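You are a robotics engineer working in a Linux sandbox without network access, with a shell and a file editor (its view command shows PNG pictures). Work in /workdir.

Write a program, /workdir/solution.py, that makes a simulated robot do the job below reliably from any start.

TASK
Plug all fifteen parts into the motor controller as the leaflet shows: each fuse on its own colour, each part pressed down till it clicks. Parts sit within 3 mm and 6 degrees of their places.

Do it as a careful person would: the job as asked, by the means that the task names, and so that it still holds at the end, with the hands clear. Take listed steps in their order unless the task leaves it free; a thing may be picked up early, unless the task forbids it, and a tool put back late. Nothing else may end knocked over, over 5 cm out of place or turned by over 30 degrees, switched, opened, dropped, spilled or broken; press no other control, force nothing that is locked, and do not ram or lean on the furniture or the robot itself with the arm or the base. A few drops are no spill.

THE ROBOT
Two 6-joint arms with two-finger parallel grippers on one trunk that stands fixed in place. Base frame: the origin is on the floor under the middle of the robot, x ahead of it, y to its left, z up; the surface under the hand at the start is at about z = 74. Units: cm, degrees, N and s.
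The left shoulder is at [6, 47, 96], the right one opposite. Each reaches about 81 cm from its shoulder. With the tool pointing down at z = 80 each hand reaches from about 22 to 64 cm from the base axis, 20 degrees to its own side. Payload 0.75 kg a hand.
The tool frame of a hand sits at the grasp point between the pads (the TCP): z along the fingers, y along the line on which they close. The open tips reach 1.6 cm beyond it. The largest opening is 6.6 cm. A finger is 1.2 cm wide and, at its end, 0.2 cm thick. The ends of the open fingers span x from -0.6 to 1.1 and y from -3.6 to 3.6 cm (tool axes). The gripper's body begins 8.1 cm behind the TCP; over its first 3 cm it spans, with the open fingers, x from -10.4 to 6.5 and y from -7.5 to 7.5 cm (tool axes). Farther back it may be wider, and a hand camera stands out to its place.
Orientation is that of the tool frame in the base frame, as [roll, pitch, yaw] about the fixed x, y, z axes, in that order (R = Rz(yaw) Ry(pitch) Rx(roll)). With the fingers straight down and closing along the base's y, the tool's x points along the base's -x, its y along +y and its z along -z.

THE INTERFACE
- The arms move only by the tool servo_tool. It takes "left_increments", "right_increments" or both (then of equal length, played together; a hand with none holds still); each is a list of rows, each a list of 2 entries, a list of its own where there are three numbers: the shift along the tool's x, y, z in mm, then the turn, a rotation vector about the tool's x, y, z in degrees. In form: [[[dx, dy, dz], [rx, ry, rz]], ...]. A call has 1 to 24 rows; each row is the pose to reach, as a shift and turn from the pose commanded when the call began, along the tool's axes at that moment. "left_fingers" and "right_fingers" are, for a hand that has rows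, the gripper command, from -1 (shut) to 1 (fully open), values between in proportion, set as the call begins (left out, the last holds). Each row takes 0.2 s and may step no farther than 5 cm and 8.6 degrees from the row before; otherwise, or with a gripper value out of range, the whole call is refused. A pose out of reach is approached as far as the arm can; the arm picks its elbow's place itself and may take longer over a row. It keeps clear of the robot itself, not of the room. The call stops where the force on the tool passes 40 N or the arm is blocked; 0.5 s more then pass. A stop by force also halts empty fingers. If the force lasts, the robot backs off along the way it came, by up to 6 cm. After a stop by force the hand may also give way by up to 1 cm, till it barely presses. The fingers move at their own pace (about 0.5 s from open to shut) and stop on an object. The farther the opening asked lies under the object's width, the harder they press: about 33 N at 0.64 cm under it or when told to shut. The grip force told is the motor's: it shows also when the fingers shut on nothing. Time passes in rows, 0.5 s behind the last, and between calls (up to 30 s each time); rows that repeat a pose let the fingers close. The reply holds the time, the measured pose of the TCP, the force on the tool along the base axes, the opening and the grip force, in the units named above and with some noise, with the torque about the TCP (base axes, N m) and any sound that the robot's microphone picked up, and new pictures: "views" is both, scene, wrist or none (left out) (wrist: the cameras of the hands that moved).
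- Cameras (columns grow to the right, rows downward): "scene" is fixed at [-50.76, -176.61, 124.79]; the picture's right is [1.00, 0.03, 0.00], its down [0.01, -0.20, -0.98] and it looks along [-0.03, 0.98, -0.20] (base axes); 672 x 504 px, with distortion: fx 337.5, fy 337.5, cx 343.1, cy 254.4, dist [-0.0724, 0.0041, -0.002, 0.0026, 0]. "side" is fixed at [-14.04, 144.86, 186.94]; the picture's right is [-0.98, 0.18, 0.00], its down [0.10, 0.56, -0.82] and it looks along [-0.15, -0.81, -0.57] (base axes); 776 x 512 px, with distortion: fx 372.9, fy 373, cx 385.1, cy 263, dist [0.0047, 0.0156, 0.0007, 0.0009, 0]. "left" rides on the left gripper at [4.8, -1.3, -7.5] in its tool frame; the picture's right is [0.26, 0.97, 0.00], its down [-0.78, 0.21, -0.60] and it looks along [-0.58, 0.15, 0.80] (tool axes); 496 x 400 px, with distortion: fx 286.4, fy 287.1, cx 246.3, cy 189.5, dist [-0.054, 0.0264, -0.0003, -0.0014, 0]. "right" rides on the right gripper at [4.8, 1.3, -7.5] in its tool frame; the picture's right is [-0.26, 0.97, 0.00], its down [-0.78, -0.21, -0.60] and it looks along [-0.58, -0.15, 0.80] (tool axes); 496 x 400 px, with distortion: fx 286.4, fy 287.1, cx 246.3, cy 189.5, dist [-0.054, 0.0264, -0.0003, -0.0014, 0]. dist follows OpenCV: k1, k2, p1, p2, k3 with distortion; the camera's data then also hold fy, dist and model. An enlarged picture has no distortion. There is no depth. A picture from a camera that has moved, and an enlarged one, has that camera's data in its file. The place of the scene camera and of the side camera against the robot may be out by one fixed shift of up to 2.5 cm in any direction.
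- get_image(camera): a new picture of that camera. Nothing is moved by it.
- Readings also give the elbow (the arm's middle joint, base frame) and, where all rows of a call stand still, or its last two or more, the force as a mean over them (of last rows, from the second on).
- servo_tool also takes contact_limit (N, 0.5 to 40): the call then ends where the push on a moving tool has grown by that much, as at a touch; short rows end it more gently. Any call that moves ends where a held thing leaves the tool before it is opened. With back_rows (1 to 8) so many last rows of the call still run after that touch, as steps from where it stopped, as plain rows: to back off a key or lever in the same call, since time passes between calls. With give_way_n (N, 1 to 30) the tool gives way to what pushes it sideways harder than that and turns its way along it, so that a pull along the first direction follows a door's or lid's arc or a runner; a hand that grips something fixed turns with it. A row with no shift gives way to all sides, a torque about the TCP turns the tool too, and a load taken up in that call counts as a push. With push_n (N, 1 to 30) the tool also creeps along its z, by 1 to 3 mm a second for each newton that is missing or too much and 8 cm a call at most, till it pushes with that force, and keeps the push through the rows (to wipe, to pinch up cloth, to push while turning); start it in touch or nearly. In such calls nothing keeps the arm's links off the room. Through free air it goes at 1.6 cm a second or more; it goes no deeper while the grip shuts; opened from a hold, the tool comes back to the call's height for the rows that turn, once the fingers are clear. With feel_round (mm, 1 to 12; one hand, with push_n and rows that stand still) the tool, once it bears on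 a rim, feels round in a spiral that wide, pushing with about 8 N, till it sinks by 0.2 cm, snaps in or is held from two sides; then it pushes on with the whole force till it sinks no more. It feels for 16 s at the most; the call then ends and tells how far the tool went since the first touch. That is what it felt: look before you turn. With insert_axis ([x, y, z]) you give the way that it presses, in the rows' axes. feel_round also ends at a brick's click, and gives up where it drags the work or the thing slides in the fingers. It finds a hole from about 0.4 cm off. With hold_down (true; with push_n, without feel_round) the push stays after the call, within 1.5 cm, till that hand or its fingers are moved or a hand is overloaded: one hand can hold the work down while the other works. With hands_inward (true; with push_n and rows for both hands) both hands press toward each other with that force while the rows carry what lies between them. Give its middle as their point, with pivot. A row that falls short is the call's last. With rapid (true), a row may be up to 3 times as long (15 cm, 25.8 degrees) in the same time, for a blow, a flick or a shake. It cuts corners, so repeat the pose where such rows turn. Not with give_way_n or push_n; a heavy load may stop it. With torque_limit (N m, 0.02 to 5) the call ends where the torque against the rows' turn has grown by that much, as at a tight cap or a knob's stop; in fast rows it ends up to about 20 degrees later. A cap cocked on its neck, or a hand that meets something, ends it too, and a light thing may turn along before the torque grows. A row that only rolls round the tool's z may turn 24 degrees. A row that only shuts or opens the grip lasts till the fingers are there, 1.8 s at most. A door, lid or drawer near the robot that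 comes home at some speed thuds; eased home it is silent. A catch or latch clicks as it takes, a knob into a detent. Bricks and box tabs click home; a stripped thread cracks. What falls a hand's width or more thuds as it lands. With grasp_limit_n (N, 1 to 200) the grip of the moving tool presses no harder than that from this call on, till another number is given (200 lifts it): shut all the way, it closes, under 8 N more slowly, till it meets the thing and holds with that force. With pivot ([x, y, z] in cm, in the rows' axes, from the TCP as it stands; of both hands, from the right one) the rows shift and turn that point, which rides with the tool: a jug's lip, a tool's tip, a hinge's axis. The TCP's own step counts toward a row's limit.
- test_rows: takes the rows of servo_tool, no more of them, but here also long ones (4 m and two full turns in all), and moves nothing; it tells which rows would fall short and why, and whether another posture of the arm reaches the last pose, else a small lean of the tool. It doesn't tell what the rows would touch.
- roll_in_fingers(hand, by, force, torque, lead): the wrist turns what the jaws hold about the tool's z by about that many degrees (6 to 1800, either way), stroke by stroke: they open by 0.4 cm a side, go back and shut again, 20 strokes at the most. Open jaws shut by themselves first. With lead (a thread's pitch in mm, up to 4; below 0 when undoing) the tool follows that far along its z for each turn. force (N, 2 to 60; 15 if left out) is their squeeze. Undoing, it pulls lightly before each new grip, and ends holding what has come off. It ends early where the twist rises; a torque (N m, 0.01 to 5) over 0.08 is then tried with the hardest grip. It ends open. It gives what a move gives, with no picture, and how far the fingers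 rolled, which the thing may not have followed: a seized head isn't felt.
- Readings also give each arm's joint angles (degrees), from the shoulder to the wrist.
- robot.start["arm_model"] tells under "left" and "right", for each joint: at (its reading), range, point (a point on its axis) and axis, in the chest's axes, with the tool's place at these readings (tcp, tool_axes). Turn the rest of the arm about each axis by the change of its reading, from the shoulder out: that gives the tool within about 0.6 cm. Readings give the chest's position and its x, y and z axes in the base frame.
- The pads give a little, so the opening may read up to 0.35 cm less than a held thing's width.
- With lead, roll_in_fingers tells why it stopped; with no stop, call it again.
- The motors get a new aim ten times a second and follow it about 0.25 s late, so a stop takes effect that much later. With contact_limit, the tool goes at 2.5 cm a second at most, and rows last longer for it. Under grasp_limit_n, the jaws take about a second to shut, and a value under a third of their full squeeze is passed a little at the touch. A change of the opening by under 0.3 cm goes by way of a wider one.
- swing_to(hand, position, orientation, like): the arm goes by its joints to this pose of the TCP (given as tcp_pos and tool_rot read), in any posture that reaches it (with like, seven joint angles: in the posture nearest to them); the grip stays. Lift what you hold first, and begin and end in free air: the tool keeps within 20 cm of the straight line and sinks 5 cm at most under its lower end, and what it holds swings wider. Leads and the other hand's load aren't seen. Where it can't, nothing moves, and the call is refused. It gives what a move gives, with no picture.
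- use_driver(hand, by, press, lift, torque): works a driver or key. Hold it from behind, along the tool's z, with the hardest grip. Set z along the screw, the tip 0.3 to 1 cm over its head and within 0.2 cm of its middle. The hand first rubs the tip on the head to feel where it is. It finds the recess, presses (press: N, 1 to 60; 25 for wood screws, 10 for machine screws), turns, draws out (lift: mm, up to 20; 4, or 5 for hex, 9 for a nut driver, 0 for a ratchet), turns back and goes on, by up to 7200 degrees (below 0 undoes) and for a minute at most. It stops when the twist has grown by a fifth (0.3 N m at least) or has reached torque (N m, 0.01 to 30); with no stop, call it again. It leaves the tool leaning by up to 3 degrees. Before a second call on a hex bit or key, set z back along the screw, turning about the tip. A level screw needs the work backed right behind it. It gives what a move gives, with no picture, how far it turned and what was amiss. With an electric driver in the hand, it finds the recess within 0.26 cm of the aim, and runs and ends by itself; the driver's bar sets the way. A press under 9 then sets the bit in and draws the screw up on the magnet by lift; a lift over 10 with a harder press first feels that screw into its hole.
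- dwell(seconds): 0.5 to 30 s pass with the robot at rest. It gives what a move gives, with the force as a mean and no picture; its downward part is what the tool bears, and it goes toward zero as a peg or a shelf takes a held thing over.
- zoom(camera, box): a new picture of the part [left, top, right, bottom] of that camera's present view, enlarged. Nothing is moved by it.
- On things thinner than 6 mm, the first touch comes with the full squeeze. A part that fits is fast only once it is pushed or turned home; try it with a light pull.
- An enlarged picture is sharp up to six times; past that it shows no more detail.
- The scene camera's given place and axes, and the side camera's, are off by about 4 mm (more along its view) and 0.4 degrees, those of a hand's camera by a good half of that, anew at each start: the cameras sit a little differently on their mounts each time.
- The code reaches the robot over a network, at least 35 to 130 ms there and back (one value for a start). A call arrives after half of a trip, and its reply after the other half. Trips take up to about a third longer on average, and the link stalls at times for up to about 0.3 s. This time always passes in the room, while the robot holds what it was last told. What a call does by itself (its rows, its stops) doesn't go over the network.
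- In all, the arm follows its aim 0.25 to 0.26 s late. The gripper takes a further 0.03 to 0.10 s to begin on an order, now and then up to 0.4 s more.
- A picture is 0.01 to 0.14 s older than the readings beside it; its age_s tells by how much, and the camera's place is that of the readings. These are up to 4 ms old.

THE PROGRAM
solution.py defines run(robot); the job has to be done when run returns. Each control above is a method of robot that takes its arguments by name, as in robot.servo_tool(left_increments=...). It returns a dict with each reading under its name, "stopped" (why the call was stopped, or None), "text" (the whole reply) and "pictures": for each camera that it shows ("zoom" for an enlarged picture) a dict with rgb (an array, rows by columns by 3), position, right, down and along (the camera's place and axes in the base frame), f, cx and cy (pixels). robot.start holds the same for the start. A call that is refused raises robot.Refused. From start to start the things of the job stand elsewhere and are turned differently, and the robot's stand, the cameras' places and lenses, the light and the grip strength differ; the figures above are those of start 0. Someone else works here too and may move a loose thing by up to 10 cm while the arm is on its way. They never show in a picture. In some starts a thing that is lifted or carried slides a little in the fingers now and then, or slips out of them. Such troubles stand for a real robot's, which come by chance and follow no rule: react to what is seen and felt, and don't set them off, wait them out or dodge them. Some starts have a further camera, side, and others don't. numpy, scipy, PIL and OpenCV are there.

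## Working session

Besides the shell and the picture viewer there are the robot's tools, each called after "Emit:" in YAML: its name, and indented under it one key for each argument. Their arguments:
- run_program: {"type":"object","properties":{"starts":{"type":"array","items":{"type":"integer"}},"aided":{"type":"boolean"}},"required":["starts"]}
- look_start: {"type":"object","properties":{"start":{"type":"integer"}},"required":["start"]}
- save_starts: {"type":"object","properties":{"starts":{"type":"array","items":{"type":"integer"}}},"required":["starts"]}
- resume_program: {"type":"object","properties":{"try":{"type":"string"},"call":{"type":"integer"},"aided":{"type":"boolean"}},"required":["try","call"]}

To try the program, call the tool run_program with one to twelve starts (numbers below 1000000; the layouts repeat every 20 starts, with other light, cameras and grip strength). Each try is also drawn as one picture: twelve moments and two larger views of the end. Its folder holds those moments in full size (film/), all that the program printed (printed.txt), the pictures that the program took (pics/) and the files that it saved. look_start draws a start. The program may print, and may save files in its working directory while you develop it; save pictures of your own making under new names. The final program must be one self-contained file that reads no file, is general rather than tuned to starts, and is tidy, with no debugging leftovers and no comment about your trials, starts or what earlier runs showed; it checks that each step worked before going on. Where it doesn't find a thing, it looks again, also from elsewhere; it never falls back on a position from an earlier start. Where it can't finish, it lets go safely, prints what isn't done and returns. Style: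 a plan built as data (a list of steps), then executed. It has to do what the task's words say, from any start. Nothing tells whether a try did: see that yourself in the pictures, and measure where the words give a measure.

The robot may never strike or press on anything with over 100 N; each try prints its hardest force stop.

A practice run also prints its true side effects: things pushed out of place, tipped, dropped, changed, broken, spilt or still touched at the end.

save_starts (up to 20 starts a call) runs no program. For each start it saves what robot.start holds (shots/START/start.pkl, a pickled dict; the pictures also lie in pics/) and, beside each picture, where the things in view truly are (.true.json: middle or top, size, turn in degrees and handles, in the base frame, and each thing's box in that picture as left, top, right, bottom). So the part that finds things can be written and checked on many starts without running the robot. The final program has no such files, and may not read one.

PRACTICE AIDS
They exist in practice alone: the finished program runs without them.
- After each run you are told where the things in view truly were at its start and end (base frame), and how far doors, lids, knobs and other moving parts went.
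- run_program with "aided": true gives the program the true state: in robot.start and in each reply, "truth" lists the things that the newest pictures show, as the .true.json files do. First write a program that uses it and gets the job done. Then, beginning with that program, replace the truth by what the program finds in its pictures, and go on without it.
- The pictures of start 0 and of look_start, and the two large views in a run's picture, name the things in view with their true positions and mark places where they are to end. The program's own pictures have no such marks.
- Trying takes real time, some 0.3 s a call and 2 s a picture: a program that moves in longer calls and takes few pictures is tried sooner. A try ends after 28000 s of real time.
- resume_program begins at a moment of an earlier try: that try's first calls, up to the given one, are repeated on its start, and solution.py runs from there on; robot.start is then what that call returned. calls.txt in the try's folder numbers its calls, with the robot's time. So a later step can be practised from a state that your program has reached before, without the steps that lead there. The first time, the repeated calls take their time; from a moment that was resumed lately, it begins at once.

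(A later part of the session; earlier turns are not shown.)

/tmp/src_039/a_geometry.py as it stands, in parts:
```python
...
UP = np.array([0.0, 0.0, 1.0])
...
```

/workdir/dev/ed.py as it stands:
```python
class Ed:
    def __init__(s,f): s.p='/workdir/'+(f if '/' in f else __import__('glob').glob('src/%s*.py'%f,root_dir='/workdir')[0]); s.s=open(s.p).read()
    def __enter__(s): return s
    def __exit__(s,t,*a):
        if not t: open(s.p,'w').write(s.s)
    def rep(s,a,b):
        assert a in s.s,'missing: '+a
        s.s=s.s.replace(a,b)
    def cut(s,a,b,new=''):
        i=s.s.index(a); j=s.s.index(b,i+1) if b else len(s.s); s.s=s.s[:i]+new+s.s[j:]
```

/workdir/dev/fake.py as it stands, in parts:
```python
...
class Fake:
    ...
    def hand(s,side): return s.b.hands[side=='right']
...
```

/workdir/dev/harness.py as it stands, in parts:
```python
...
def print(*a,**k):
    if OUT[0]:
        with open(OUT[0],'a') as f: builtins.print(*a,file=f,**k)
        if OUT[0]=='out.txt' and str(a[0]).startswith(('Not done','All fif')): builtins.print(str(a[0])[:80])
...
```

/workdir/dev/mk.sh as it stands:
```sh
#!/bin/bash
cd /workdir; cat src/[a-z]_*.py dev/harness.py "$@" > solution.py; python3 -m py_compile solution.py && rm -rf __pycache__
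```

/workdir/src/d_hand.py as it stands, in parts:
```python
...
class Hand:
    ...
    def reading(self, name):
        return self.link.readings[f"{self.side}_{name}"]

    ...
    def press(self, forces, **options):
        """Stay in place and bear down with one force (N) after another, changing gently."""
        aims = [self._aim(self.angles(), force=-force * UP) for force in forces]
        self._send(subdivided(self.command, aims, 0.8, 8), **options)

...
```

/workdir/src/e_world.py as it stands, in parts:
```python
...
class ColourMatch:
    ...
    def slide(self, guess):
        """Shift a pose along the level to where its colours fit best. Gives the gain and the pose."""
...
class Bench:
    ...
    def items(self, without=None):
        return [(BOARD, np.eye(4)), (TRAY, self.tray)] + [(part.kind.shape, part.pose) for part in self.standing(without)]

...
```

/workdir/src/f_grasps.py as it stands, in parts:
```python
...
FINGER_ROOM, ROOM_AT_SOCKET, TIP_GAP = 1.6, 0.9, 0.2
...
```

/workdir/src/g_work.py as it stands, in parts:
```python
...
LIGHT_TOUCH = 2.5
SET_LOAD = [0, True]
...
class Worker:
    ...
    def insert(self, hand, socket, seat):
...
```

Emit:
run_program:
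  starts: [41,43,49,37,38,51]

```text
start 41: the program ran to its end; ended at 426 s after 337 calls; force stops 0; side effects: none; picture: runs/040_start41/film.png
truly, at the start (base frame, cm): processor module middle [49.0, -24.3, 76.1], turned -90.0 degrees; display module middle [63.0, 24.5, 76.2], turned -90.0 degrees; terminal plug middle [63.0, -17.3, 76.5], turned -90.0 degrees; terminal plug middle [63.0, -22.6, 76.5], turned -90.0 degrees; terminal plug middle [63.0, -27.9, 76.5], turned -90.0 degrees; plug-in relay middle [49.0, 25.0, 77.3], turned -90.0 degrees; plug-in relay middle [49.0, 17.5, 77.3], turned -90.0 degrees; red fuse middle [56.0, -22.6, 76.2], turned -90.0 degrees; blue fuse middle [56.0, -27.9, 76.2], turned -90.0 degrees; yellow fuse middle [56.0, -17.3, 76.2], turned -90.0 degrees; encoder knob middle [63.0, 17.0, 76.8], turned -90.0 degrees; encoder knob middle [49.0, -17.3, 76.8], turned -90.0 degrees; cup carrier middle [52.5, 59.5, 76.9], turned -90.0 degrees; cup practice board middle [56.0, 61.0, 75.5], turned -90.0 degrees; black patch lead middle [44.8, -44.3, 74.3]; controller main board middle [55.0, -0.5, 76.7], turned -90.0 degrees
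truly, at the end (base frame, cm): processor module middle [49.0, -24.3, 76.1], turned -90.0 degrees; display module middle [63.0, 24.5, 76.2], turned -90.0 degrees; driver module middle [56.0, 26.9, 76.4], turned -90.0 degrees; driver module middle [56.0, 21.6, 76.4], turned -90.0 degrees; terminal plug middle [44.0, -0.4, 76.2], turned -60.0 degrees; terminal plug middle [63.0, -22.6, 76.5], turned -90.0 degrees; terminal plug middle [63.0, -27.9, 76.5], turned -90.0 degrees; plug-in relay middle [44.0, -6.5, 77.1], turned -90.0 degrees; plug-in relay middle [49.0, 17.5, 77.3], turned -90.0 degrees; red fuse middle [56.0, -22.6, 76.2], turned -90.0 degrees; blue fuse middle [56.0, -27.9, 76.2], turned -90.0 degrees; yellow fuse middle [56.0, -17.3, 76.2], turned -90.0 degrees; encoder knob middle [63.0, 17.0, 76.8], turned -90.0 degrees; encoder knob middle [49.0, -17.3, 76.8], turned -90.0 degrees; small black lid middle [46.8, 35.4, 75.8], turned -90.0 degrees; small black lid middle [58.5, 35.6, 75.8], turned -90.0 degrees
calls 338 real 592 cpu 51 clicks 0

start 43: the program ran to its end; ended at 388 s after 335 calls; force stops 0; side effects: none; picture: runs/040_start43/film.png
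truly, at the start (base frame, cm): processor module middle [49.0, -24.3, 76.1], turned -90.0 degrees; display module middle [63.0, 24.5, 76.2], turned -90.0 degrees; driver module middle [56.0, 26.9, 76.4], turned -90.0 degrees; driver module middle [56.0, 21.6, 76.4], turned -90.0 degrees; driver module middle [56.0, 16.3, 76.4], turned -90.0 degrees; terminal plug middle [63.0, -17.3, 76.5], turned -90.0 degrees; terminal plug middle [63.0, -22.6, 76.5], turned -90.0 degrees; terminal plug middle [63.0, -27.9, 76.5], turned -90.0 degrees; plug-in relay middle [49.0, 25.0, 77.3], turned -90.0 degrees; plug-in relay middle [49.0, 17.5, 77.3], turned -90.0 degrees; red fuse middle [56.0, -22.6, 76.2], turned -90.0 degrees; blue fuse middle [56.0, -27.9, 76.2], turned -90.0 degrees; yellow fuse middle [56.0, -17.3, 76.2], turned -90.0 degrees; encoder knob middle [63.0, 17.0, 76.8], turned -90.0 degrees; encoder knob middle [49.0, -17.3, 76.8], turned -90.0 degrees; controller main board middle [55.0, -0.5, 76.7], turned -90.0 degrees
truly, at the end (base frame, cm): processor module middle [49.0, -24.3, 76.1], turned -90.0 degrees; display module middle [63.0, 24.5, 76.2], turned -90.0 degrees; driver module middle [56.0, 26.9, 76.4], turned -90.0 degrees; driver module middle [56.0, 21.6, 76.4], turned -90.0 degrees; driver module middle [56.0, 16.3, 76.4], turned -90.0 degrees; terminal plug middle [44.0, -0.5, 76.2], turned -61.0 degrees; terminal plug middle [63.0, -22.6, 76.5], turned -90.0 degrees; terminal plug middle [63.0, -27.9, 76.5], turned -90.0 degrees; plug-in relay middle [44.0, -6.6, 77.1], turned -90.0 degrees; plug-in relay middle [49.0, 17.5, 77.3], turned -90.0 degrees; red fuse middle [56.0, -22.6, 76.2], turned -90.0 degrees; blue fuse middle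 [56.0, -27.9, 76.2], turned -90.0 degrees; yellow fuse middle [56.0, -17.3, 76.2], turned -90.0 degrees; encoder knob middle [63.0, 17.0, 76.8], turned -90.0 degrees; encoder knob middle [49.0, -17.3, 76.8], turned -90.0 degrees; small black lid middle [46.8, 35.4, 75.8], turned -90.0 degrees
calls 336 real 532 cpu 38 clicks 0

start 49: the program ran to its end; ended at 391 s after 337 calls; force stops 0; side effects: none; picture: runs/040_start49/film.png
truly, at the start (base frame, cm): processor module middle [49.0, -24.3, 76.1], turned -90.0 degrees; display module middle [63.0, 24.5, 76.2], turned -90.0 degrees; driver module middle [56.0, 26.9, 76.4], turned -90.0 degrees; driver module middle [56.0, 21.6, 76.4], turned -90.0 degrees; driver module middle [56.0, 16.3, 76.4], turned -90.0 degrees; terminal plug middle [63.0, -17.3, 76.5], turned -90.0 degrees; terminal plug middle [63.0, -22.6, 76.5], turned -90.0 degrees; terminal plug middle [63.0, -27.9, 76.5], turned -90.0 degrees; plug-in relay middle [49.0, 25.0, 77.3], turned -90.0 degrees; plug-in relay middle [49.0, 17.5, 77.3], turned -90.0 degrees; red fuse middle [56.0, -22.6, 76.2], turned -90.0 degrees; blue fuse middle [56.0, -27.9, 76.2], turned -90.0 degrees; yellow fuse middle [56.0, -17.3, 76.2], turned -90.0 degrees; encoder knob middle [63.0, 17.0, 76.8], turned -90.0 degrees; encoder knob middle [49.0, -17.3, 76.8], turned -90.0 degrees; cup carrier middle [52.5, 59.5, 76.9], turned -90.0 degrees
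truly, at the end (base frame, cm): processor module middle [49.0, -24.3, 76.1], turned -90.0 degrees; display module middle [63.0, 24.5, 76.2], turned -90.0 degrees; driver module middle [56.0, 26.9, 76.4], turned -90.0 degrees; driver module middle [56.0, 21.6, 76.4], turned -90.0 degrees; driver module middle [56.0, 16.3, 76.4], turned -90.0 degrees; terminal plug middle [44.1, -0.5, 76.2], turned -61.0 degrees; terminal plug middle [63.0, -22.6, 76.5], turned -90.0 degrees; terminal plug middle [63.0, -27.9, 76.5], turned -90.0 degrees; plug-in relay middle [44.0, -6.1, 77.1], turned -90.0 degrees; plug-in relay middle [49.0, 17.5, 77.3], turned -90.0 degrees; red fuse middle [56.0, -22.6, 76.2], turned -90.0 degrees; blue fuse middle [56.0, -27.9, 76.2], turned -90.0 degrees; yellow fuse middle [56.0, -17.3, 76.2], turned -90.0 degrees; encoder knob middle [63.0, 17.0, 76.8], turned -90.0 degrees; encoder knob middle [49.0, -17.3, 76.8], turned -90.0 degrees; small black lid middle [46.8, 35.4, 75.8], turned -90.0 degrees
calls 338 real 552 cpu 36 clicks 0

start 37: the program ran to its end; ended at 402 s after 334 calls; force stops 0; side effects: none; picture: runs/040_start37/film.png
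truly, at the start (base frame, cm): processor module middle [49.0, -24.3, 76.1], turned -90.0 degrees; display module middle [63.0, 24.5, 76.2], turned -90.0 degrees; driver module middle [56.0, 26.9, 76.4], turned -90.0 degrees; driver module middle [56.0, 21.6, 76.4], turned -90.0 degrees; driver module middle [56.0, 16.3, 76.4], turned -90.0 degrees; terminal plug middle [63.0, -17.3, 76.5], turned -90.0 degrees; terminal plug middle [63.0, -22.6, 76.5], turned -90.0 degrees; terminal plug middle [63.0, -27.9, 76.5], turned -90.0 degrees; plug-in relay middle [49.0, 25.0, 77.3], turned -90.0 degrees; plug-in relay middle [49.0, 17.5, 77.3], turned -90.0 degrees; red fuse middle [56.0, -22.6, 76.2], turned -90.0 degrees; blue fuse middle [56.0, -27.9, 76.2], turned -90.0 degrees; yellow fuse middle [56.0, -17.3, 76.2], turned -90.0 degrees; encoder knob middle [63.0, 17.0, 76.8], turned -90.0 degrees; encoder knob middle [49.0, -17.3, 76.8], turned -90.0 degrees; controller main board middle [55.0, -0.5, 76.7], turned -90.0 degrees
truly, at the end (base frame, cm): processor module middle [49.0, -24.3, 76.1], turned -90.0 degrees; display module middle [63.0, 24.5, 76.2], turned -90.0 degrees; driver module middle [56.0, 26.9, 76.4], turned -90.0 degrees; driver module middle [56.0, 21.6, 76.4], turned -90.0 degrees; driver module middle [56.0, 16.3, 76.4], turned -90.0 degrees; terminal plug middle [44.1, -0.3, 76.2], turned -60.0 degrees; terminal plug middle [63.0, -22.6, 76.5], turned -90.0 degrees; terminal plug middle [63.0, -27.9, 76.5], turned -90.0 degrees; plug-in relay middle [44.3, -6.4, 77.1], turned -91.0 degrees; plug-in relay middle [49.0, 17.5, 77.3], turned -90.0 degrees; red fuse middle [56.0, -22.6, 76.2], turned -90.0 degrees; blue fuse middle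 [56.0, -27.9, 76.2], turned -90.0 degrees; yellow fuse middle [56.0, -17.3, 76.2], turned -90.0 degrees; encoder knob middle [63.0, 17.0, 76.8], turned -90.0 degrees; encoder knob middle [49.0, -17.3, 76.8], turned -90.0 degrees; small black lid middle [46.8, 35.4, 75.8], turned -90.0 degrees
calls 335 real 523 cpu 35 clicks 0

start 38: the program ran to its end; ended at 417 s after 339 calls; force stops 0; side effects: none; picture: runs/040_start38/film.png
truly, at the start (base frame, cm): processor module middle [49.0, -24.3, 76.1], turned -90.0 degrees; terminal plug middle [63.0, -17.3, 76.5], turned -90.0 degrees; terminal plug middle [63.0, -22.6, 76.5], turned -90.0 degrees; terminal plug middle [63.0, -27.9, 76.5], turned -90.0 degrees; plug-in relay middle [49.0, 25.0, 77.3], turned -90.0 degrees; plug-in relay middle [49.0, 17.5, 77.3], turned -90.0 degrees; red fuse middle [56.0, -22.6, 76.2], turned -90.0 degrees; blue fuse middle [56.0, -27.9, 76.2], turned -90.0 degrees; yellow fuse middle [56.0, -17.3, 76.2], turned -90.0 degrees; encoder knob middle [49.0, -17.3, 76.8], turned -90.0 degrees; cup carrier middle [52.5, 59.5, 76.9], turned -90.0 degrees; cup practice board middle [56.0, 61.0, 75.5], turned -90.0 degrees; carrier handle middle [66.5, 59.5, 81.1], turned -90.0 degrees; small black lid middle [47.5, 44.7, 75.8], turned -90.0 degrees; small black lid middle [59.0, 45.0, 75.8], turned -90.0 degrees; controller main board middle [55.0, -0.5, 76.7], turned -90.0 degrees
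truly, at the end (base frame, cm): processor module middle [49.0, -24.3, 76.1], turned -90.0 degrees; driver module middle [56.0, 16.3, 76.4], turned -90.0 degrees; terminal plug middle [44.2, -0.3, 76.2], turned -61.0 degrees; terminal plug middle [63.0, -27.9, 76.5], turned -90.0 degrees; plug-in relay middle [43.9, -6.5, 77.1], turned -91.0 degrees; plug-in relay middle [49.0, 17.5, 77.3], turned -90.0 degrees; red fuse middle [56.0, -22.6, 76.2], turned -90.0 degrees; blue fuse middle [56.0, -27.9, 76.2], turned -90.0 degrees; yellow fuse middle [56.0, -17.3, 76.2], turned -90.0 degrees; encoder knob middle [49.0, -17.3, 76.8], turned -90.0 degrees; small black lid middle [46.8, 35.4, 75.8], turned -90.0 degrees; small black lid middle [58.5, 35.6, 75.8], turned -90.0 degrees; black patch plug middle [54.9, -39.8, 74.6], turned -90.0 degrees; black patch lead middle [44.8, -44.3, 74.3]; small black lid middle [47.5, 44.7, 75.8], turned -90.0 degrees; small black lid middle [59.0, 45.0, 75.8], turned -90.0 degrees
calls 340 real 584 cpu 37 clicks 0

start 51: the program ran to its end; ended at 400 s after 335 calls; force stops 0; side effects: none; picture: runs/040_start51/film.png
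truly, at the start (base frame, cm): processor module middle [49.0, -24.3, 76.1], turned -90.0 degrees; display module middle [63.0, 24.5, 76.2], turned -90.0 degrees; terminal plug middle [63.0, -17.3, 76.5], turned -90.0 degrees; terminal plug middle [63.0, -22.6, 76.5], turned -90.0 degrees; terminal plug middle [63.0, -27.9, 76.5], turned -90.0 degrees; plug-in relay middle [49.0, 25.0, 77.3], turned -90.0 degrees; plug-in relay middle [49.0, 17.5, 77.3], turned -90.0 degrees; red fuse middle [56.0, -22.6, 76.2], turned -90.0 degrees; blue fuse middle [56.0, -27.9, 76.2], turned -90.0 degrees; yellow fuse middle [56.0, -17.3, 76.2], turned -90.0 degrees; encoder knob middle [49.0, -17.3, 76.8], turned -90.0 degrees; cup carrier middle [52.5, 59.5, 76.9], turned -90.0 degrees; cup practice board middle [56.0, 61.0, 75.5], turned -90.0 degrees; small black lid middle [47.5, 44.7, 75.8], turned -90.0 degrees; carrier handle middle [66.5, 59.5, 81.1], turned -90.0 degrees
truly, at the end (base frame, cm): processor module middle [49.0, -24.3, 76.1], turned -90.0 degrees; display module middle [63.0, 24.5, 76.2], turned -90.0 degrees; terminal plug middle [44.1, -0.4, 76.2], turned -61.0 degrees; plug-in relay middle [44.0, -6.7, 77.1], turned -90.0 degrees; plug-in relay middle [49.0, 17.5, 77.3], turned -90.0 degrees; red fuse middle [56.0, -22.6, 76.2], turned -90.0 degrees; blue fuse middle [56.0, -27.9, 76.2], turned -90.0 degrees; yellow fuse middle [56.0, -17.3, 76.2], turned -90.0 degrees; encoder knob middle [49.0, -17.3, 76.8], turned -90.0 degrees; small black lid middle [46.8, 35.4, 75.8], turned -90.0 degrees; small black lid middle [58.5, 35.6, 75.8], turned -90.0 degrees; black patch plug middle [54.9, -39.8, 74.6], turned -90.0 degrees; black patch lead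 middle [44.8, -44.3, 74.3]; small black lid middle [47.5, 44.7, 75.8], turned -90.0 degrees; small black lid middle [59.0, 45.0, 75.8], turned -90.0 degrees; black patch plug middle [54.9, -48.8, 74.6], turned -90.0 degrees
calls 336 real 565 cpu 34 clicks 0
```

```bash
cd /workdir && cat > /tmp/t9.py <<'EOF'
import re,glob,numpy as np
np.set_printoptions(precision=2,suppress=True,linewidth=200)
num=lambda s:np.array([float(x) for x in re.findall(r'-?\d+\.?\d*',s)])
G={}
for f in sorted(glob.glob('/workdir/runs/040_start*/out.txt')):
    L=[l for l in open(f) if ' reg ' not in l and ' sight ' not in l and not l.startswith('   #')]; key=None
    for i,l in enumerate(L):
        if l.startswith('While'): print(f,l.strip())
        if l.startswith('VARIANT'): key=l.strip()
        if "'grasp_limit_n': 1}" in l and key:
            went=[num(x.split('went')[1])[:3] for x in L[i-1:i+2]]; z=num(L[i-2].split('held')[1])[2] if 'held' in L[i-2] else num(L[i-3].split('held')[1])[2]
            sl=num(L[i-2].split('went')[1])[2] if 'slide' in L[i-2] else 0
            r=num(L[i+3].split('released')[1]) if 'released' in L[i+3] else np.full(6,99)
            G.setdefault(key,[]).append(np.r_[z+1.42,sl,[w[2] for w in went],np.linalg.norm(sum(went[:2])[:2]),np.linalg.norm(r[:2]),abs(r[5])])
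for k,v in sorted(G.items()):
    v=np.array(v); print(k,len(v),'\n  min',v.min(0),'med',np.median(v,0),'max',v.max(0))
EOF
python3 /tmp/t9.py
```

```text
VARIANT elay [-2, True] 6 
  min [ 0.   -0.02  0.    0.02 -0.    0.02  1.26  0.1 ] med [0.03 0.   0.03 0.03 0.02 0.05 2.71 0.7 ] max [0.06 0.01 0.14 0.41 0.12 0.42 5.11 1.8 ]
VARIANT elay [0, False] 6 
  min [-0.02  0.   -0.01  0.   -0.02  0.03  0.72  0.1 ] med [0.03 0.   0.01 0.   0.   0.05 1.02 0.45] max [0.07 0.   0.02 0.02 0.01 0.09 2.18 1.1 ]
VARIANT elay [0, True] 6 
  min [-0.03 -0.03  0.   -0.04 -0.02  0.02  0.72  0.  ] med [ 0.02 -0.01  0.01 -0.01  0.01  0.03  1.6   0.55] max [0.09 0.   0.03 0.04 0.01 0.05 4.04 1.9 ]
VARIANT elay [1.5, True] 6 
  min [-0.01 -0.01  0.    0.   -0.01  0.01  0.4   0.1 ] med [0.04 0.   0.01 0.   0.01 0.03 1.66 0.45] max [0.08 0.01 0.03 0.02 0.02 0.13 3.47 1.4 ]
VARIANT plug [-2, True] 12 
  min [ 0.05 -0.11  0.01  0.   -0.01  0.02  1.28  0.7 ] med [0.08 0.   0.05 0.05 0.04 0.11 2.26 1.55] max [0.2  0.02 0.15 0.13 0.14 0.22 4.4  2.4 ]
VARIANT plug [0, False] 12 
  min [ 0.06  0.   -0.03 -0.01 -0.02  0.01  0.22  0.2 ] med [0.08 0.   0.01 0.01 0.01 0.05 1.39 1.8 ] max [0.14 0.   0.13 0.13 0.12 0.23 4.19 2.7 ]
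VARIANT plug [0, True] 12 
  min [ 0.04 -0.01 -0.   -0.03 -0.05  0.01  0.8   0.9 ] med [0.07 0.   0.02 0.01 0.   0.03 1.41 1.25] max [0.1  0.02 0.05 0.07 0.03 0.19 3.33 1.9 ]
VARIANT plug [1.5, True] 12 
  min [ 0.02 -0.01 -0.   -0.02 -0.05  0.01  0.57  0.8 ] med [0.08 0.   0.01 0.   0.   0.06 1.17 1.55] max [0.12 0.03 0.04 0.04 0.04 0.14 3.04 2.6 ]
```

```bash
cd /workdir && cat > /tmp/p6.py <<'EOF'
import sys; sys.path.insert(0,'/workdir/dev')
from ed import Ed
with Ed('g') as e:
    e.rep('''        load, room = (1, ROOM_AT_SOCKET) if part.socket else (SET_LOAD[0], FINGER_ROOM)
        hand.press([load] * 2)
        hand.press([load], grasp_limit_n=1)
''','''        hand.press([1, 1])
        hand.press([1], grasp_limit_n=1)
''')
    e.rep('hand.press([load] * 2, opening=hand.reading("opening") + room)','hand.press([1, 1], opening=hand.reading("opening") + (ROOM_AT_SOCKET if part.socket else FINGER_ROOM))')
    e.rep('SET_LOAD = [0, True]\n','')
    e.rep('''        if SET_LOAD[1]:
            hand.slide(np.zeros(3), -LIGHT_TOUCH * UP, 1)
''','''        hand.slide(np.zeros(3), -LIGHT_TOUCH * UP, 1)
''')
EOF
python3 /tmp/p6.py; dev/mk.sh; (OMP_NUM_THREADS=1 timeout 1500 nice python3 dev/t_grasp.py > /tmp/tg.txt 2>&1 &)
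```

```text
(no output)
```

Emit:
run_program:
  starts: [41,43,49,55,56,57,58,59,60,61,62,63]

```text
start 41: the program ran to its end; ended at 1224 s after 957 calls; force stops 0; side effects: none; picture: runs/041_start41/film.png
truly, at the start (base frame, cm): processor module middle [49.0, -24.3, 76.1], turned -90.0 degrees; display module middle [63.0, 24.5, 76.2], turned -90.0 degrees; terminal plug middle [63.0, -17.3, 76.5], turned -90.0 degrees; terminal plug middle [63.0, -22.6, 76.5], turned -90.0 degrees; terminal plug middle [63.0, -27.9, 76.5], turned -90.0 degrees; plug-in relay middle [49.0, 25.0, 77.3], turned -90.0 degrees; plug-in relay middle [49.0, 17.5, 77.3], turned -90.0 degrees; red fuse middle [56.0, -22.6, 76.2], turned -90.0 degrees; blue fuse middle [56.0, -27.9, 76.2], turned -90.0 degrees; yellow fuse middle [56.0, -17.3, 76.2], turned -90.0 degrees; encoder knob middle [63.0, 17.0, 76.8], turned -90.0 degrees; encoder knob middle [49.0, -17.3, 76.8], turned -90.0 degrees; cup carrier middle [52.5, 59.5, 76.9], turned -90.0 degrees; cup practice board middle [56.0, 61.0, 75.5], turned -90.0 degrees; black patch lead middle [44.8, -44.3, 74.3]; controller main board middle [55.0, -0.5, 76.7], turned -90.0 degrees
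truly, at the end (base frame, cm): processor module middle [49.8, 8.0, 77.5], turned -92.0 degrees; display module middle [49.7, 0.6, 77.5], turned -91.0 degrees; driver module middle [55.1, 8.9, 77.7], turned -91.0 degrees; driver module middle [55.0, 4.7, 77.7], turned -91.0 degrees; driver module middle [54.9, 0.5, 77.7], turned -91.0 degrees; terminal plug middle [60.3, 0.4, 77.8], turned -91.0 degrees; terminal plug middle [60.4, 4.6, 77.8], turned -91.0 degrees; terminal plug middle [60.5, 8.8, 77.8], turned -92.0 degrees; plug-in relay middle [60.2, -4.8, 78.6], turned -91.0 degrees; plug-in relay middle [60.1, -10.0, 78.6], turned -91.0 degrees; red fuse middle [55.0, -4.0, 77.6], turned -91.0 degrees; blue fuse middle [54.9, -7.4, 77.5], turned -91.0 degrees; yellow fuse middle [54.9, -10.8, 77.6], turned -91.0 degrees; encoder knob middle [49.6, -5.3, 78.1], turned -91.0 degrees; encoder knob middle [49.5, -10.1, 78.1], turned -91.0 degrees; small black lid middle [46.8, 35.4, 75.8], turned -90.0 degrees
All fifteen parts have clicked home.
calls 958 real 3142 cpu 246 clicks 15

start 43: the program ran to its end; ended at 919 s after 792 calls; force stops 0; side effects: none; picture: runs/041_start43/film.png
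truly, at the start (base frame, cm): processor module middle [49.0, -24.3, 76.1], turned -90.0 degrees; display module middle [63.0, 24.5, 76.2], turned -90.0 degrees; driver module middle [56.0, 26.9, 76.4], turned -90.0 degrees; driver module middle [56.0, 21.6, 76.4], turned -90.0 degrees; driver module middle [56.0, 16.3, 76.4], turned -90.0 degrees; terminal plug middle [63.0, -17.3, 76.5], turned -90.0 degrees; terminal plug middle [63.0, -22.6, 76.5], turned -90.0 degrees; terminal plug middle [63.0, -27.9, 76.5], turned -90.0 degrees; plug-in relay middle [49.0, 25.0, 77.3], turned -90.0 degrees; plug-in relay middle [49.0, 17.5, 77.3], turned -90.0 degrees; red fuse middle [56.0, -22.6, 76.2], turned -90.0 degrees; blue fuse middle [56.0, -27.9, 76.2], turned -90.0 degrees; yellow fuse middle [56.0, -17.3, 76.2], turned -90.0 degrees; encoder knob middle [63.0, 17.0, 76.8], turned -90.0 degrees; encoder knob middle [49.0, -17.3, 76.8], turned -90.0 degrees; controller main board middle [55.0, -0.5, 76.7], turned -90.0 degrees
truly, at the end (base frame, cm): processor module middle [49.4, 8.0, 77.4], turned -91.0 degrees; display module middle [49.3, 0.5, 77.6], turned -90.0 degrees; driver module middle [54.6, 8.8, 77.7], turned -91.0 degrees; driver module middle [54.6, 4.6, 77.7], turned -91.0 degrees; driver module middle [54.5, 0.4, 77.7], turned -91.0 degrees; terminal plug middle [59.9, 0.3, 77.8], turned -91.0 degrees; terminal plug middle [59.9, 4.6, 77.8], turned -91.0 degrees; terminal plug middle [60.0, 8.7, 77.8], turned -92.0 degrees; plug-in relay middle [59.8, -4.9, 78.6], turned -90.0 degrees; plug-in relay middle [59.7, -10.0, 78.7], turned -91.0 degrees; red fuse middle [54.6, -4.0, 77.5], turned -91.0 degrees; blue fuse middle [54.5, -7.4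, 77.6], turned -91.0 degrees; yellow fuse middle [54.5, -10.8, 77.6], turned -91.0 degrees; encoder knob middle [49.2, -5.3, 78.1], turned -88.0 degrees; encoder knob middle [49.1, -10.1, 78.1], turned -90.0 degrees; small black lid middle [46.8, 35.4, 75.8], turned -90.0 degrees
All fifteen parts have clicked home.
calls 793 real 2335 cpu 117 clicks 15

start 49: the program ran to its end; ended at 1084 s after 921 calls; force stops 1, the hardest at 40 N; side effects: none; picture: runs/041_start49/film.png
truly, at the start (base frame, cm): processor module middle [49.0, -24.3, 76.1], turned -90.0 degrees; display module middle [63.0, 24.5, 76.2], turned -90.0 degrees; driver module middle [56.0, 26.9, 76.4], turned -90.0 degrees; driver module middle [56.0, 21.6, 76.4], turned -90.0 degrees; driver module middle [56.0, 16.3, 76.4], turned -90.0 degrees; terminal plug middle [63.0, -17.3, 76.5], turned -90.0 degrees; terminal plug middle [63.0, -22.6, 76.5], turned -90.0 degrees; terminal plug middle [63.0, -27.9, 76.5], turned -90.0 degrees; plug-in relay middle [49.0, 25.0, 77.3], turned -90.0 degrees; plug-in relay middle [49.0, 17.5, 77.3], turned -90.0 degrees; red fuse middle [56.0, -22.6, 76.2], turned -90.0 degrees; blue fuse middle [56.0, -27.9, 76.2], turned -90.0 degrees; yellow fuse middle [56.0, -17.3, 76.2], turned -90.0 degrees; encoder knob middle [63.0, 17.0, 76.8], turned -90.0 degrees; encoder knob middle [49.0, -17.3, 76.8], turned -90.0 degrees; cup carrier middle [52.5, 59.5, 76.9], turned -90.0 degrees
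truly, at the end (base frame, cm): processor module middle [49.6, 7.7, 77.5], turned -91.0 degrees; display module middle [49.5, 0.3, 77.5], turned -90.0 degrees; driver module middle [54.8, 8.6, 77.7], turned -91.0 degrees; driver module middle [54.8, 4.4, 77.7], turned -91.0 degrees; driver module middle [54.7, 0.2, 77.7], turned -91.0 degrees; terminal plug middle [60.1, 0.1, 77.9], turned -91.0 degrees; terminal plug middle [60.2, 4.3, 77.8], turned -91.0 degrees; terminal plug middle [60.2, 8.5, 77.8], turned -91.0 degrees; plug-in relay middle [60.0, -5.1, 78.6], turned -91.0 degrees; plug-in relay middle [60.0, -10.2, 78.6], turned -91.0 degrees; red fuse middle [54.8, -4.2, 77.6], turned -91.0 degrees; blue fuse middle [54.8, -7.6, 77.5], turned -91.0 degrees; yellow fuse middle [54.7, -11.0, 77.6], turned -91.0 degrees; encoder knob middle [49.4, -5.5, 78.1], turned -90.0 degrees; encoder knob middle [49.4, -10.3, 78.1], turned -90.0 degrees; small black lid middle [46.8, 35.4, 75.8], turned -90.0 degrees
All fifteen parts have clicked home.
calls 922 real 2740 cpu 163 clicks 15

start 55: the program ran to its end; ended at 1092 s after 859 calls; force stops 0; side effects: none; picture: runs/041_start55/film.png
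truly, at the start (base frame, cm): processor module middle [49.0, -24.3, 76.1], turned -90.0 degrees; display module middle [63.0, 24.5, 76.2], turned -90.0 degrees; driver module middle [56.0, 26.9, 76.4], turned -90.0 degrees; driver module middle [56.0, 21.6, 76.4], turned -90.0 degrees; driver module middle [56.0, 16.3, 76.4], turned -90.0 degrees; terminal plug middle [63.0, -17.3, 76.5], turned -90.0 degrees; terminal plug middle [63.0, -22.6, 76.5], turned -90.0 degrees; terminal plug middle [63.0, -27.9, 76.5], turned -90.0 degrees; plug-in relay middle [49.0, 25.0, 77.3], turned -90.0 degrees; plug-in relay middle [49.0, 17.5, 77.3], turned -90.0 degrees; red fuse middle [56.0, -22.6, 76.2], turned -90.0 degrees; blue fuse middle [56.0, -27.9, 76.2], turned -90.0 degrees; yellow fuse middle [56.0, -17.3, 76.2], turned -90.0 degrees; encoder knob middle [63.0, 17.0, 76.8], turned -90.0 degrees; encoder knob middle [49.0, -17.3, 76.8], turned -90.0 degrees; controller main board middle [55.0, -0.5, 76.7], turned -90.0 degrees
truly, at the end (base frame, cm): processor module middle [49.4, 7.9, 77.4], turned -91.0 degrees; display module middle [49.2, 0.4, 77.5], turned -91.0 degrees; driver module middle [54.6, 8.8, 77.7], turned -91.0 degrees; driver module middle [54.5, 4.6, 77.7], turned -91.0 degrees; driver module middle [54.4, 0.4, 77.7], turned -91.0 degrees; terminal plug middle [59.8, 0.2, 77.8], turned -92.0 degrees; terminal plug middle [59.9, 4.4, 77.8], turned -91.0 degrees; terminal plug middle [60.0, 8.6, 77.8], turned -90.0 degrees; plug-in relay middle [59.7, -4.9, 78.6], turned -91.0 degrees; plug-in relay middle [59.6, -10.1, 78.6], turned -91.0 degrees; red fuse middle [54.5, -4.1, 77.5], turned -91.0 degrees; blue fuse middle [54.4, -7.5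, 77.5], turned -91.0 degrees; yellow fuse middle [54.3, -10.9, 77.6], turned -91.0 degrees; encoder knob middle [49.1, -5.4, 78.1], turned -90.0 degrees; encoder knob middle [49.0, -10.2, 78.1], turned -92.0 degrees; small black lid middle [46.8, 35.4, 75.8], turned -90.0 degrees
All fifteen parts have clicked home.
calls 860 real 2783 cpu 139 clicks 14

start 56: the program ran to its end; ended at 993 s after 829 calls; force stops 0; side effects: none; picture: runs/041_start56/film.png
truly, at the start (base frame, cm): processor module middle [49.0, -24.3, 76.1], turned -90.0 degrees; display module middle [63.0, 24.5, 76.2], turned -90.0 degrees; driver module middle [56.0, 26.9, 76.4], turned -90.0 degrees; driver module middle [56.0, 21.6, 76.4], turned -90.0 degrees; driver module middle [56.0, 16.3, 76.4], turned -90.0 degrees; terminal plug middle [63.0, -17.3, 76.5], turned -90.0 degrees; terminal plug middle [63.0, -22.6, 76.5], turned -90.0 degrees; terminal plug middle [63.0, -27.9, 76.5], turned -90.0 degrees; plug-in relay middle [49.0, 25.0, 77.3], turned -90.0 degrees; plug-in relay middle [49.0, 17.5, 77.3], turned -90.0 degrees; encoder knob middle [63.0, 17.0, 76.8], turned -90.0 degrees; encoder knob middle [49.0, -17.3, 76.8], turned -90.0 degrees; red patch lead middle [44.8, -58.8, 74.3]; red patch plug middle [54.9, -63.3, 74.6], turned -90.0 degrees; red patch plug middle [54.9, -54.3, 74.6], turned -90.0 degrees; black patch lead middle [44.8, -44.3, 74.3]
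truly, at the end (base frame, cm): processor module middle [49.6, 7.7, 77.4], turned -91.0 degrees; display module middle [49.5, 0.2, 77.5], turned -91.0 degrees; driver module middle [54.8, 8.6, 77.7], turned -91.0 degrees; driver module middle [54.7, 4.4, 77.7], turned -91.0 degrees; driver module middle [54.7, 0.2, 77.7], turned -91.0 degrees; terminal plug middle [60.1, 0.1, 77.8], turned -91.0 degrees; terminal plug middle [60.1, 4.3, 77.8], turned -91.0 degrees; terminal plug middle [60.2, 8.5, 77.8], turned -91.0 degrees; plug-in relay middle [60.0, -5.1, 78.6], turned -91.0 degrees; plug-in relay middle [59.9, -10.3, 78.6], turned -91.0 degrees; red fuse middle [54.8, -4.3, 77.6], turned -91.0 degrees; blue fuse middle [54.7, -7.7, 77.5], turned -91.0 degrees; yellow fuse middle [54.7, -11.1, 77.6], turned -91.0 degrees; encoder knob middle [49.4, -5.6, 78.1], turned -92.0 degrees; encoder knob middle [49.3, -10.4, 78.1], turned -90.0 degrees; small black lid middle [46.8, 35.4, 75.8], turned -90.0 degrees
All fifteen parts have clicked home.
calls 830 real 2486 cpu 141 clicks 15

start 57: the program ran to its end; ended at 1072 s after 865 calls; force stops 0; side effects: none; picture: runs/041_start57/film.png
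truly, at the start (base frame, cm): processor module middle [49.0, -24.3, 76.1], turned -90.0 degrees; display module middle [63.0, 24.5, 76.2], turned -90.0 degrees; terminal plug middle [63.0, -17.3, 76.5], turned -90.0 degrees; terminal plug middle [63.0, -22.6, 76.5], turned -90.0 degrees; terminal plug middle [63.0, -27.9, 76.5], turned -90.0 degrees; plug-in relay middle [49.0, 25.0, 77.3], turned -90.0 degrees; plug-in relay middle [49.0, 17.5, 77.3], turned -90.0 degrees; red fuse middle [56.0, -22.6, 76.2], turned -90.0 degrees; blue fuse middle [56.0, -27.9, 76.2], turned -90.0 degrees; yellow fuse middle [56.0, -17.3, 76.2], turned -90.0 degrees; encoder knob middle [49.0, -17.3, 76.8], turned -90.0 degrees; cup carrier middle [52.5, 59.5, 76.9], turned -90.0 degrees; cup practice board middle [56.0, 61.0, 75.5], turned -90.0 degrees; carrier handle middle [66.5, 59.5, 81.1], turned -90.0 degrees; controller main board middle [55.0, -0.5, 76.7], turned -90.0 degrees; controller kit board middle [56.0, -0.5, 75.0], turned -90.0 degrees
truly, at the end (base frame, cm): processor module middle [49.7, 7.8, 77.6], turned -91.0 degrees; display module middle [49.6, 0.3, 77.5], turned -90.0 degrees; driver module middle [54.9, 8.7, 77.7], turned -91.0 degrees; driver module middle [54.8, 4.5, 77.7], turned -91.0 degrees; driver module middle [54.8, 0.3, 77.7], turned -90.0 degrees; terminal plug middle [60.2, 0.2, 77.8], turned -91.0 degrees; terminal plug middle [60.2, 4.4, 77.8], turned -91.0 degrees; terminal plug middle [60.3, 8.6, 77.8], turned -90.0 degrees; plug-in relay middle [60.1, -5.0, 78.6], turned -90.0 degrees; plug-in relay middle [60.0, -10.2, 78.6], turned -91.0 degrees; red fuse middle [54.9, -4.1, 77.6], turned -91.0 degrees; blue fuse middle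 [54.9, -7.5, 77.5], turned -91.0 degrees; yellow fuse middle [54.8, -10.9, 77.6], turned -91.0 degrees; encoder knob middle [49.5, -5.5, 78.1], turned -80.0 degrees; encoder knob middle [49.5, -10.3, 78.1], turned -90.0 degrees; small black lid middle [46.8, 35.4, 75.8], turned -90.0 degrees
All fifteen parts have clicked home.
calls 866 real 2692 cpu 137 clicks 15

start 58: the program ran to its end; ended at 1014 s after 836 calls; force stops 0; side effects: none; picture: runs/041_start58/film.png
truly, at the start (base frame, cm): processor module middle [49.0, -24.3, 76.1], turned -90.0 degrees; display module middle [63.0, 24.5, 76.2], turned -90.0 degrees; driver module middle [56.0, 26.9, 76.4], turned -90.0 degrees; driver module middle [56.0, 21.6, 76.4], turned -90.0 degrees; driver module middle [56.0, 16.3, 76.4], turned -90.0 degrees; terminal plug middle [63.0, -17.3, 76.5], turned -90.0 degrees; terminal plug middle [63.0, -22.6, 76.5], turned -90.0 degrees; terminal plug middle [63.0, -27.9, 76.5], turned -90.0 degrees; plug-in relay middle [49.0, 25.0, 77.3], turned -90.0 degrees; plug-in relay middle [49.0, 17.5, 77.3], turned -90.0 degrees; red fuse middle [56.0, -22.6, 76.2], turned -90.0 degrees; blue fuse middle [56.0, -27.9, 76.2], turned -90.0 degrees; yellow fuse middle [56.0, -17.3, 76.2], turned -90.0 degrees; encoder knob middle [63.0, 17.0, 76.8], turned -90.0 degrees; encoder knob middle [49.0, -17.3, 76.8], turned -90.0 degrees; controller main board middle [55.0, -0.5, 76.7], turned -90.0 degrees
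truly, at the end (base frame, cm): processor module middle [49.5, 7.9, 77.6], turned -90.0 degrees; display module middle [49.5, 0.4, 77.5], turned -91.0 degrees; driver module middle [54.7, 8.8, 77.7], turned -90.0 degrees; driver module middle [54.7, 4.6, 77.7], turned -90.0 degrees; driver module middle [54.7, 0.4, 77.7], turned -90.0 degrees; terminal plug middle [60.1, 0.4, 77.8], turned -90.0 degrees; terminal plug middle [60.1, 4.6, 77.8], turned -90.0 degrees; terminal plug middle [60.1, 8.8, 77.8], turned -90.0 degrees; plug-in relay middle [60.1, -4.8, 78.6], turned -90.0 degrees; plug-in relay middle [60.0, -10.0, 78.6], turned -90.0 degrees; red fuse middle [54.8, -4.0, 77.6], turned -90.0 degrees; blue fuse middle [54.8, -7.4, 77.6], turned -90.0 degrees; yellow fuse middle [54.8, -10.8, 77.5], turned -90.0 degrees; encoder knob middle [49.5, -5.4, 78.1], turned -91.0 degrees; encoder knob middle [49.5, -10.2, 78.1], turned -91.0 degrees; small black lid middle [46.8, 35.4, 75.8], turned -90.0 degrees
All fifteen parts have clicked home.
calls 837 real 2478 cpu 125 clicks 15

start 59: the program ran to its end; ended at 1028 s after 834 calls; force stops 1, the hardest at 40 N; side effects: none; picture: runs/041_start59/film.png
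truly, at the start (base frame, cm): processor module middle [49.0, -24.3, 76.1], turned -90.0 degrees; display module middle [63.0, 24.5, 76.2], turned -90.0 degrees; driver module middle [56.0, 26.9, 76.4], turned -90.0 degrees; driver module middle [56.0, 21.6, 76.4], turned -90.0 degrees; driver module middle [56.0, 16.3, 76.4], turned -90.0 degrees; terminal plug middle [63.0, -17.3, 76.5], turned -90.0 degrees; terminal plug middle [63.0, -22.6, 76.5], turned -90.0 degrees; terminal plug middle [63.0, -27.9, 76.5], turned -90.0 degrees; plug-in relay middle [49.0, 25.0, 77.3], turned -90.0 degrees; plug-in relay middle [49.0, 17.5, 77.3], turned -90.0 degrees; red fuse middle [56.0, -22.6, 76.2], turned -90.0 degrees; blue fuse middle [56.0, -27.9, 76.2], turned -90.0 degrees; yellow fuse middle [56.0, -17.3, 76.2], turned -90.0 degrees; encoder knob middle [63.0, 17.0, 76.8], turned -90.0 degrees; encoder knob middle [49.0, -17.3, 76.8], turned -90.0 degrees; controller main board middle [55.0, -0.5, 76.7], turned -90.0 degrees
truly, at the end (base frame, cm): processor module middle [49.5, 7.9, 77.5], turned -91.0 degrees; display module middle [49.4, 0.5, 77.5], turned -90.0 degrees; driver module middle [54.7, 8.8, 77.7], turned -91.0 degrees; driver module middle [54.7, 4.6, 77.7], turned -91.0 degrees; driver module middle [54.6, 0.4, 77.7], turned -91.0 degrees; terminal plug middle [60.0, 0.4, 77.8], turned -91.0 degrees; terminal plug middle [60.1, 4.6, 77.8], turned -91.0 degrees; terminal plug middle [60.1, 8.8, 77.8], turned -91.0 degrees; plug-in relay middle [60.0, -4.8, 78.6], turned -91.0 degrees; plug-in relay middle [59.9, -10.0, 78.6], turned -91.0 degrees; red fuse middle [54.7, -4.0, 77.5], turned -91.0 degrees; blue fuse middle [54.7, -7.4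, 77.5], turned -91.0 degrees; yellow fuse middle [54.6, -10.8, 77.6], turned -91.0 degrees; encoder knob middle [49.4, -5.3, 78.1], turned -90.0 degrees; encoder knob middle [49.3, -10.1, 78.1], turned -91.0 degrees; small black lid middle [46.8, 35.4, 75.8], turned -90.0 degrees
All fifteen parts have clicked home.
calls 835 real 2605 cpu 137 clicks 15

start 60: the program ran to its end; ended at 982 s after 817 calls; force stops 0; side effects: none; picture: runs/041_start60/film.png
truly, at the start (base frame, cm): processor module middle [49.0, -24.3, 76.1], turned -90.0 degrees; display module middle [63.0, 24.5, 76.2], turned -90.0 degrees; terminal plug middle [63.0, -17.3, 76.5], turned -90.0 degrees; terminal plug middle [63.0, -22.6, 76.5], turned -90.0 degrees; terminal plug middle [63.0, -27.9, 76.5], turned -90.0 degrees; plug-in relay middle [49.0, 25.0, 77.3], turned -90.0 degrees; plug-in relay middle [49.0, 17.5, 77.3], turned -90.0 degrees; red fuse middle [56.0, -22.6, 76.2], turned -90.0 degrees; blue fuse middle [56.0, -27.9, 76.2], turned -90.0 degrees; yellow fuse middle [56.0, -17.3, 76.2], turned -90.0 degrees; encoder knob middle [63.0, 17.0, 76.8], turned -90.0 degrees; encoder knob middle [49.0, -17.3, 76.8], turned -90.0 degrees; cup carrier middle [52.5, 59.5, 76.9], turned -90.0 degrees; controller main board middle [55.0, -0.5, 76.7], turned -90.0 degrees; controller kit board middle [56.0, -0.5, 75.0], turned -90.0 degrees; black patch lead middle [44.8, -44.3, 74.3]
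truly, at the end (base frame, cm): processor module middle [49.6, 8.0, 77.5], turned -91.0 degrees; display module middle [49.5, 0.6, 77.5], turned -90.0 degrees; driver module middle [54.8, 8.9, 77.7], turned -91.0 degrees; driver module middle [54.8, 4.7, 77.7], turned -91.0 degrees; driver module middle [54.7, 0.5, 77.7], turned -90.0 degrees; terminal plug middle [60.1, 0.5, 77.8], turned -91.0 degrees; terminal plug middle [60.2, 4.7, 77.8], turned -91.0 degrees; terminal plug middle [60.2, 8.9, 77.8], turned -91.0 degrees; plug-in relay middle [60.0, -4.7, 78.6], turned -90.0 degrees; plug-in relay middle [60.0, -9.9, 78.6], turned -91.0 degrees; red fuse middle [54.8, -3.9, 77.6], turned -91.0 degrees; blue fuse middle [54.8, -7.3, 77.6], turned -91.0 degrees; yellow fuse middle [54.7, -10.7, 77.6], turned -91.0 degrees; encoder knob middle [49.5, -5.2, 78.1], turned -89.0 degrees; encoder knob middle [49.4, -10.0, 78.1], turned -91.0 degrees; small black lid middle [46.8, 35.4, 75.8], turned -90.0 degrees
All fifteen parts have clicked home.
calls 818 real 2376 cpu 118 clicks 15

start 61: the program ran to its end; ended at 1077 s after 896 calls; force stops 0; side effects: none; picture: runs/041_start61/film.png
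truly, at the start (base frame, cm): processor module middle [49.0, -24.3, 76.1], turned -90.0 degrees; display module middle [63.0, 24.5, 76.2], turned -90.0 degrees; driver module middle [56.0, 26.9, 76.4], turned -90.0 degrees; driver module middle [56.0, 21.6, 76.4], turned -90.0 degrees; driver module middle [56.0, 16.3, 76.4], turned -90.0 degrees; terminal plug middle [63.0, -17.3, 76.5], turned -90.0 degrees; terminal plug middle [63.0, -22.6, 76.5], turned -90.0 degrees; terminal plug middle [63.0, -27.9, 76.5], turned -90.0 degrees; plug-in relay middle [49.0, 25.0, 77.3], turned -90.0 degrees; plug-in relay middle [49.0, 17.5, 77.3], turned -90.0 degrees; red fuse middle [56.0, -22.6, 76.2], turned -90.0 degrees; blue fuse middle [56.0, -27.9, 76.2], turned -90.0 degrees; yellow fuse middle [56.0, -17.3, 76.2], turned -90.0 degrees; encoder knob middle [63.0, 17.0, 76.8], turned -90.0 degrees; encoder knob middle [49.0, -17.3, 76.8], turned -90.0 degrees; black patch lead middle [44.8, -44.3, 74.3]
truly, at the end (base frame, cm): processor module middle [49.2, 7.7, 77.4], turned -90.0 degrees; display module middle [49.2, 0.2, 77.5], turned -89.0 degrees; driver module middle [54.4, 8.6, 77.7], turned -90.0 degrees; driver module middle [54.4, 4.4, 77.7], turned -90.0 degrees; driver module middle [54.4, 0.2, 77.7], turned -90.0 degrees; terminal plug middle [59.8, 0.2, 77.8], turned -90.0 degrees; terminal plug middle [59.8, 4.4, 77.8], turned -90.0 degrees; terminal plug middle [59.8, 8.6, 77.8], turned -90.0 degrees; plug-in relay middle [59.7, -5.1, 78.6], turned -90.0 degrees; plug-in relay middle [59.7, -10.2, 78.6], turned -91.0 degrees; red fuse middle [54.5, -4.2, 77.6], turned -90.0 degrees; blue fuse middle [54.5, -7.6, 77.6], turned -90.0 degrees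; yellow fuse middle [54.5, -11.0, 77.5], turned -90.0 degrees; encoder knob middle [49.1, -5.6, 78.1], turned -75.0 degrees; encoder knob middle [49.1, -10.4, 78.1], turned -90.0 degrees; small black lid middle [46.8, 35.4, 75.8], turned -90.0 degrees
All fifteen parts have clicked home.
calls 897 real 2672 cpu 181 clicks 15

start 62: the program ran to its end; ended at 949 s after 788 calls; force stops 0; side effects: none; picture: runs/041_start62/film.png
truly, at the start (base frame, cm): processor module middle [49.0, -24.3, 76.1], turned -90.0 degrees; display module middle [63.0, 24.5, 76.2], turned -90.0 degrees; driver module middle [56.0, 26.9, 76.4], turned -90.0 degrees; driver module middle [56.0, 21.6, 76.4], turned -90.0 degrees; driver module middle [56.0, 16.3, 76.4], turned -90.0 degrees; terminal plug middle [63.0, -17.3, 76.5], turned -90.0 degrees; terminal plug middle [63.0, -22.6, 76.5], turned -90.0 degrees; terminal plug middle [63.0, -27.9, 76.5], turned -90.0 degrees; plug-in relay middle [49.0, 25.0, 77.3], turned -90.0 degrees; plug-in relay middle [49.0, 17.5, 77.3], turned -90.0 degrees; red fuse middle [56.0, -22.6, 76.2], turned -90.0 degrees; blue fuse middle [56.0, -27.9, 76.2], turned -90.0 degrees; yellow fuse middle [56.0, -17.3, 76.2], turned -90.0 degrees; encoder knob middle [63.0, 17.0, 76.8], turned -90.0 degrees; encoder knob middle [49.0, -17.3, 76.8], turned -90.0 degrees; cup carrier middle [52.5, 59.5, 76.9], turned -90.0 degrees
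truly, at the end (base frame, cm): processor module middle [49.4, 8.0, 77.5], turned -91.0 degrees; display module middle [49.2, 0.5, 77.6], turned -91.0 degrees; driver module middle [54.6, 8.8, 77.7], turned -91.0 degrees; driver module middle [54.5, 4.6, 77.7], turned -91.0 degrees; driver module middle [54.4, 0.4, 77.7], turned -91.0 degrees; terminal plug middle [59.8, 0.3, 77.8], turned -91.0 degrees; terminal plug middle [59.9, 4.5, 77.8], turned -91.0 degrees; terminal plug middle [60.0, 8.7, 77.8], turned -91.0 degrees; plug-in relay middle [59.7, -4.9, 78.6], turned -91.0 degrees; plug-in relay middle [59.6, -10.1, 78.6], turned -91.0 degrees; red fuse middle [54.5, -4.0, 77.5], turned -91.0 degrees; blue fuse middle [54.4, -7.4, 77.6], turned -91.0 degrees; yellow fuse middle [54.4, -10.8, 77.6], turned -91.0 degrees; encoder knob middle [49.1, -5.3, 78.1], turned -89.0 degrees; encoder knob middle [49.0, -10.1, 78.1], turned -91.0 degrees; small black lid middle [46.8, 35.4, 75.8], turned -90.0 degrees
All fifteen parts have clicked home.
calls 789 real 2314 cpu 105 clicks 15

start 63: the program ran to its end; ended at 946 s after 803 calls; force stops 0; side effects: none; picture: runs/041_start63/film.png
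truly, at the start (base frame, cm): processor module middle [49.0, -24.3, 76.1], turned -90.0 degrees; display module middle [63.0, 24.5, 76.2], turned -90.0 degrees; driver module middle [56.0, 26.9, 76.4], turned -90.0 degrees; driver module middle [56.0, 21.6, 76.4], turned -90.0 degrees; driver module middle [56.0, 16.3, 76.4], turned -90.0 degrees; terminal plug middle [63.0, -17.3, 76.5], turned -90.0 degrees; terminal plug middle [63.0, -22.6, 76.5], turned -90.0 degrees; terminal plug middle [63.0, -27.9, 76.5], turned -90.0 degrees; plug-in relay middle [49.0, 25.0, 77.3], turned -90.0 degrees; plug-in relay middle [49.0, 17.5, 77.3], turned -90.0 degrees; red fuse middle [56.0, -22.6, 76.2], turned -90.0 degrees; blue fuse middle [56.0, -27.9, 76.2], turned -90.0 degrees; yellow fuse middle [56.0, -17.3, 76.2], turned -90.0 degrees; encoder knob middle [63.0, 17.0, 76.8], turned -90.0 degrees; encoder knob middle [49.0, -17.3, 76.8], turned -90.0 degrees; controller main board middle [55.0, -0.5, 76.7], turned -90.0 degrees
truly, at the end (base frame, cm): processor module middle [49.7, 8.0, 77.5], turned -90.0 degrees; display module middle [49.6, 0.5, 77.5], turned -90.0 degrees; driver module middle [54.9, 8.9, 77.7], turned -91.0 degrees; driver module middle [54.9, 4.7, 77.7], turned -91.0 degrees; driver module middle [54.8, 0.5, 77.7], turned -91.0 degrees; terminal plug middle [60.2, 0.4, 77.8], turned -91.0 degrees; terminal plug middle [60.3, 4.6, 77.8], turned -91.0 degrees; terminal plug middle [60.3, 8.8, 77.8], turned -91.0 degrees; plug-in relay middle [60.2, -4.8, 78.6], turned -90.0 degrees; plug-in relay middle [60.1, -10.0, 78.6], turned -90.0 degrees; red fuse middle [54.9, -4.0, 77.6], turned -91.0 degrees; blue fuse middle [54.9, -7.4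, 77.5], turned -91.0 degrees; yellow fuse middle [54.9, -10.8, 77.5], turned -91.0 degrees; encoder knob middle [49.6, -5.3, 78.1], turned -90.0 degrees; encoder knob middle [49.5, -10.1, 78.1], turned -91.0 degrees; small black lid middle [46.8, 35.4, 75.8], turned -90.0 degrees
All fifteen parts have clicked home.
calls 804 real 2388 cpu 117 clicks 15
```

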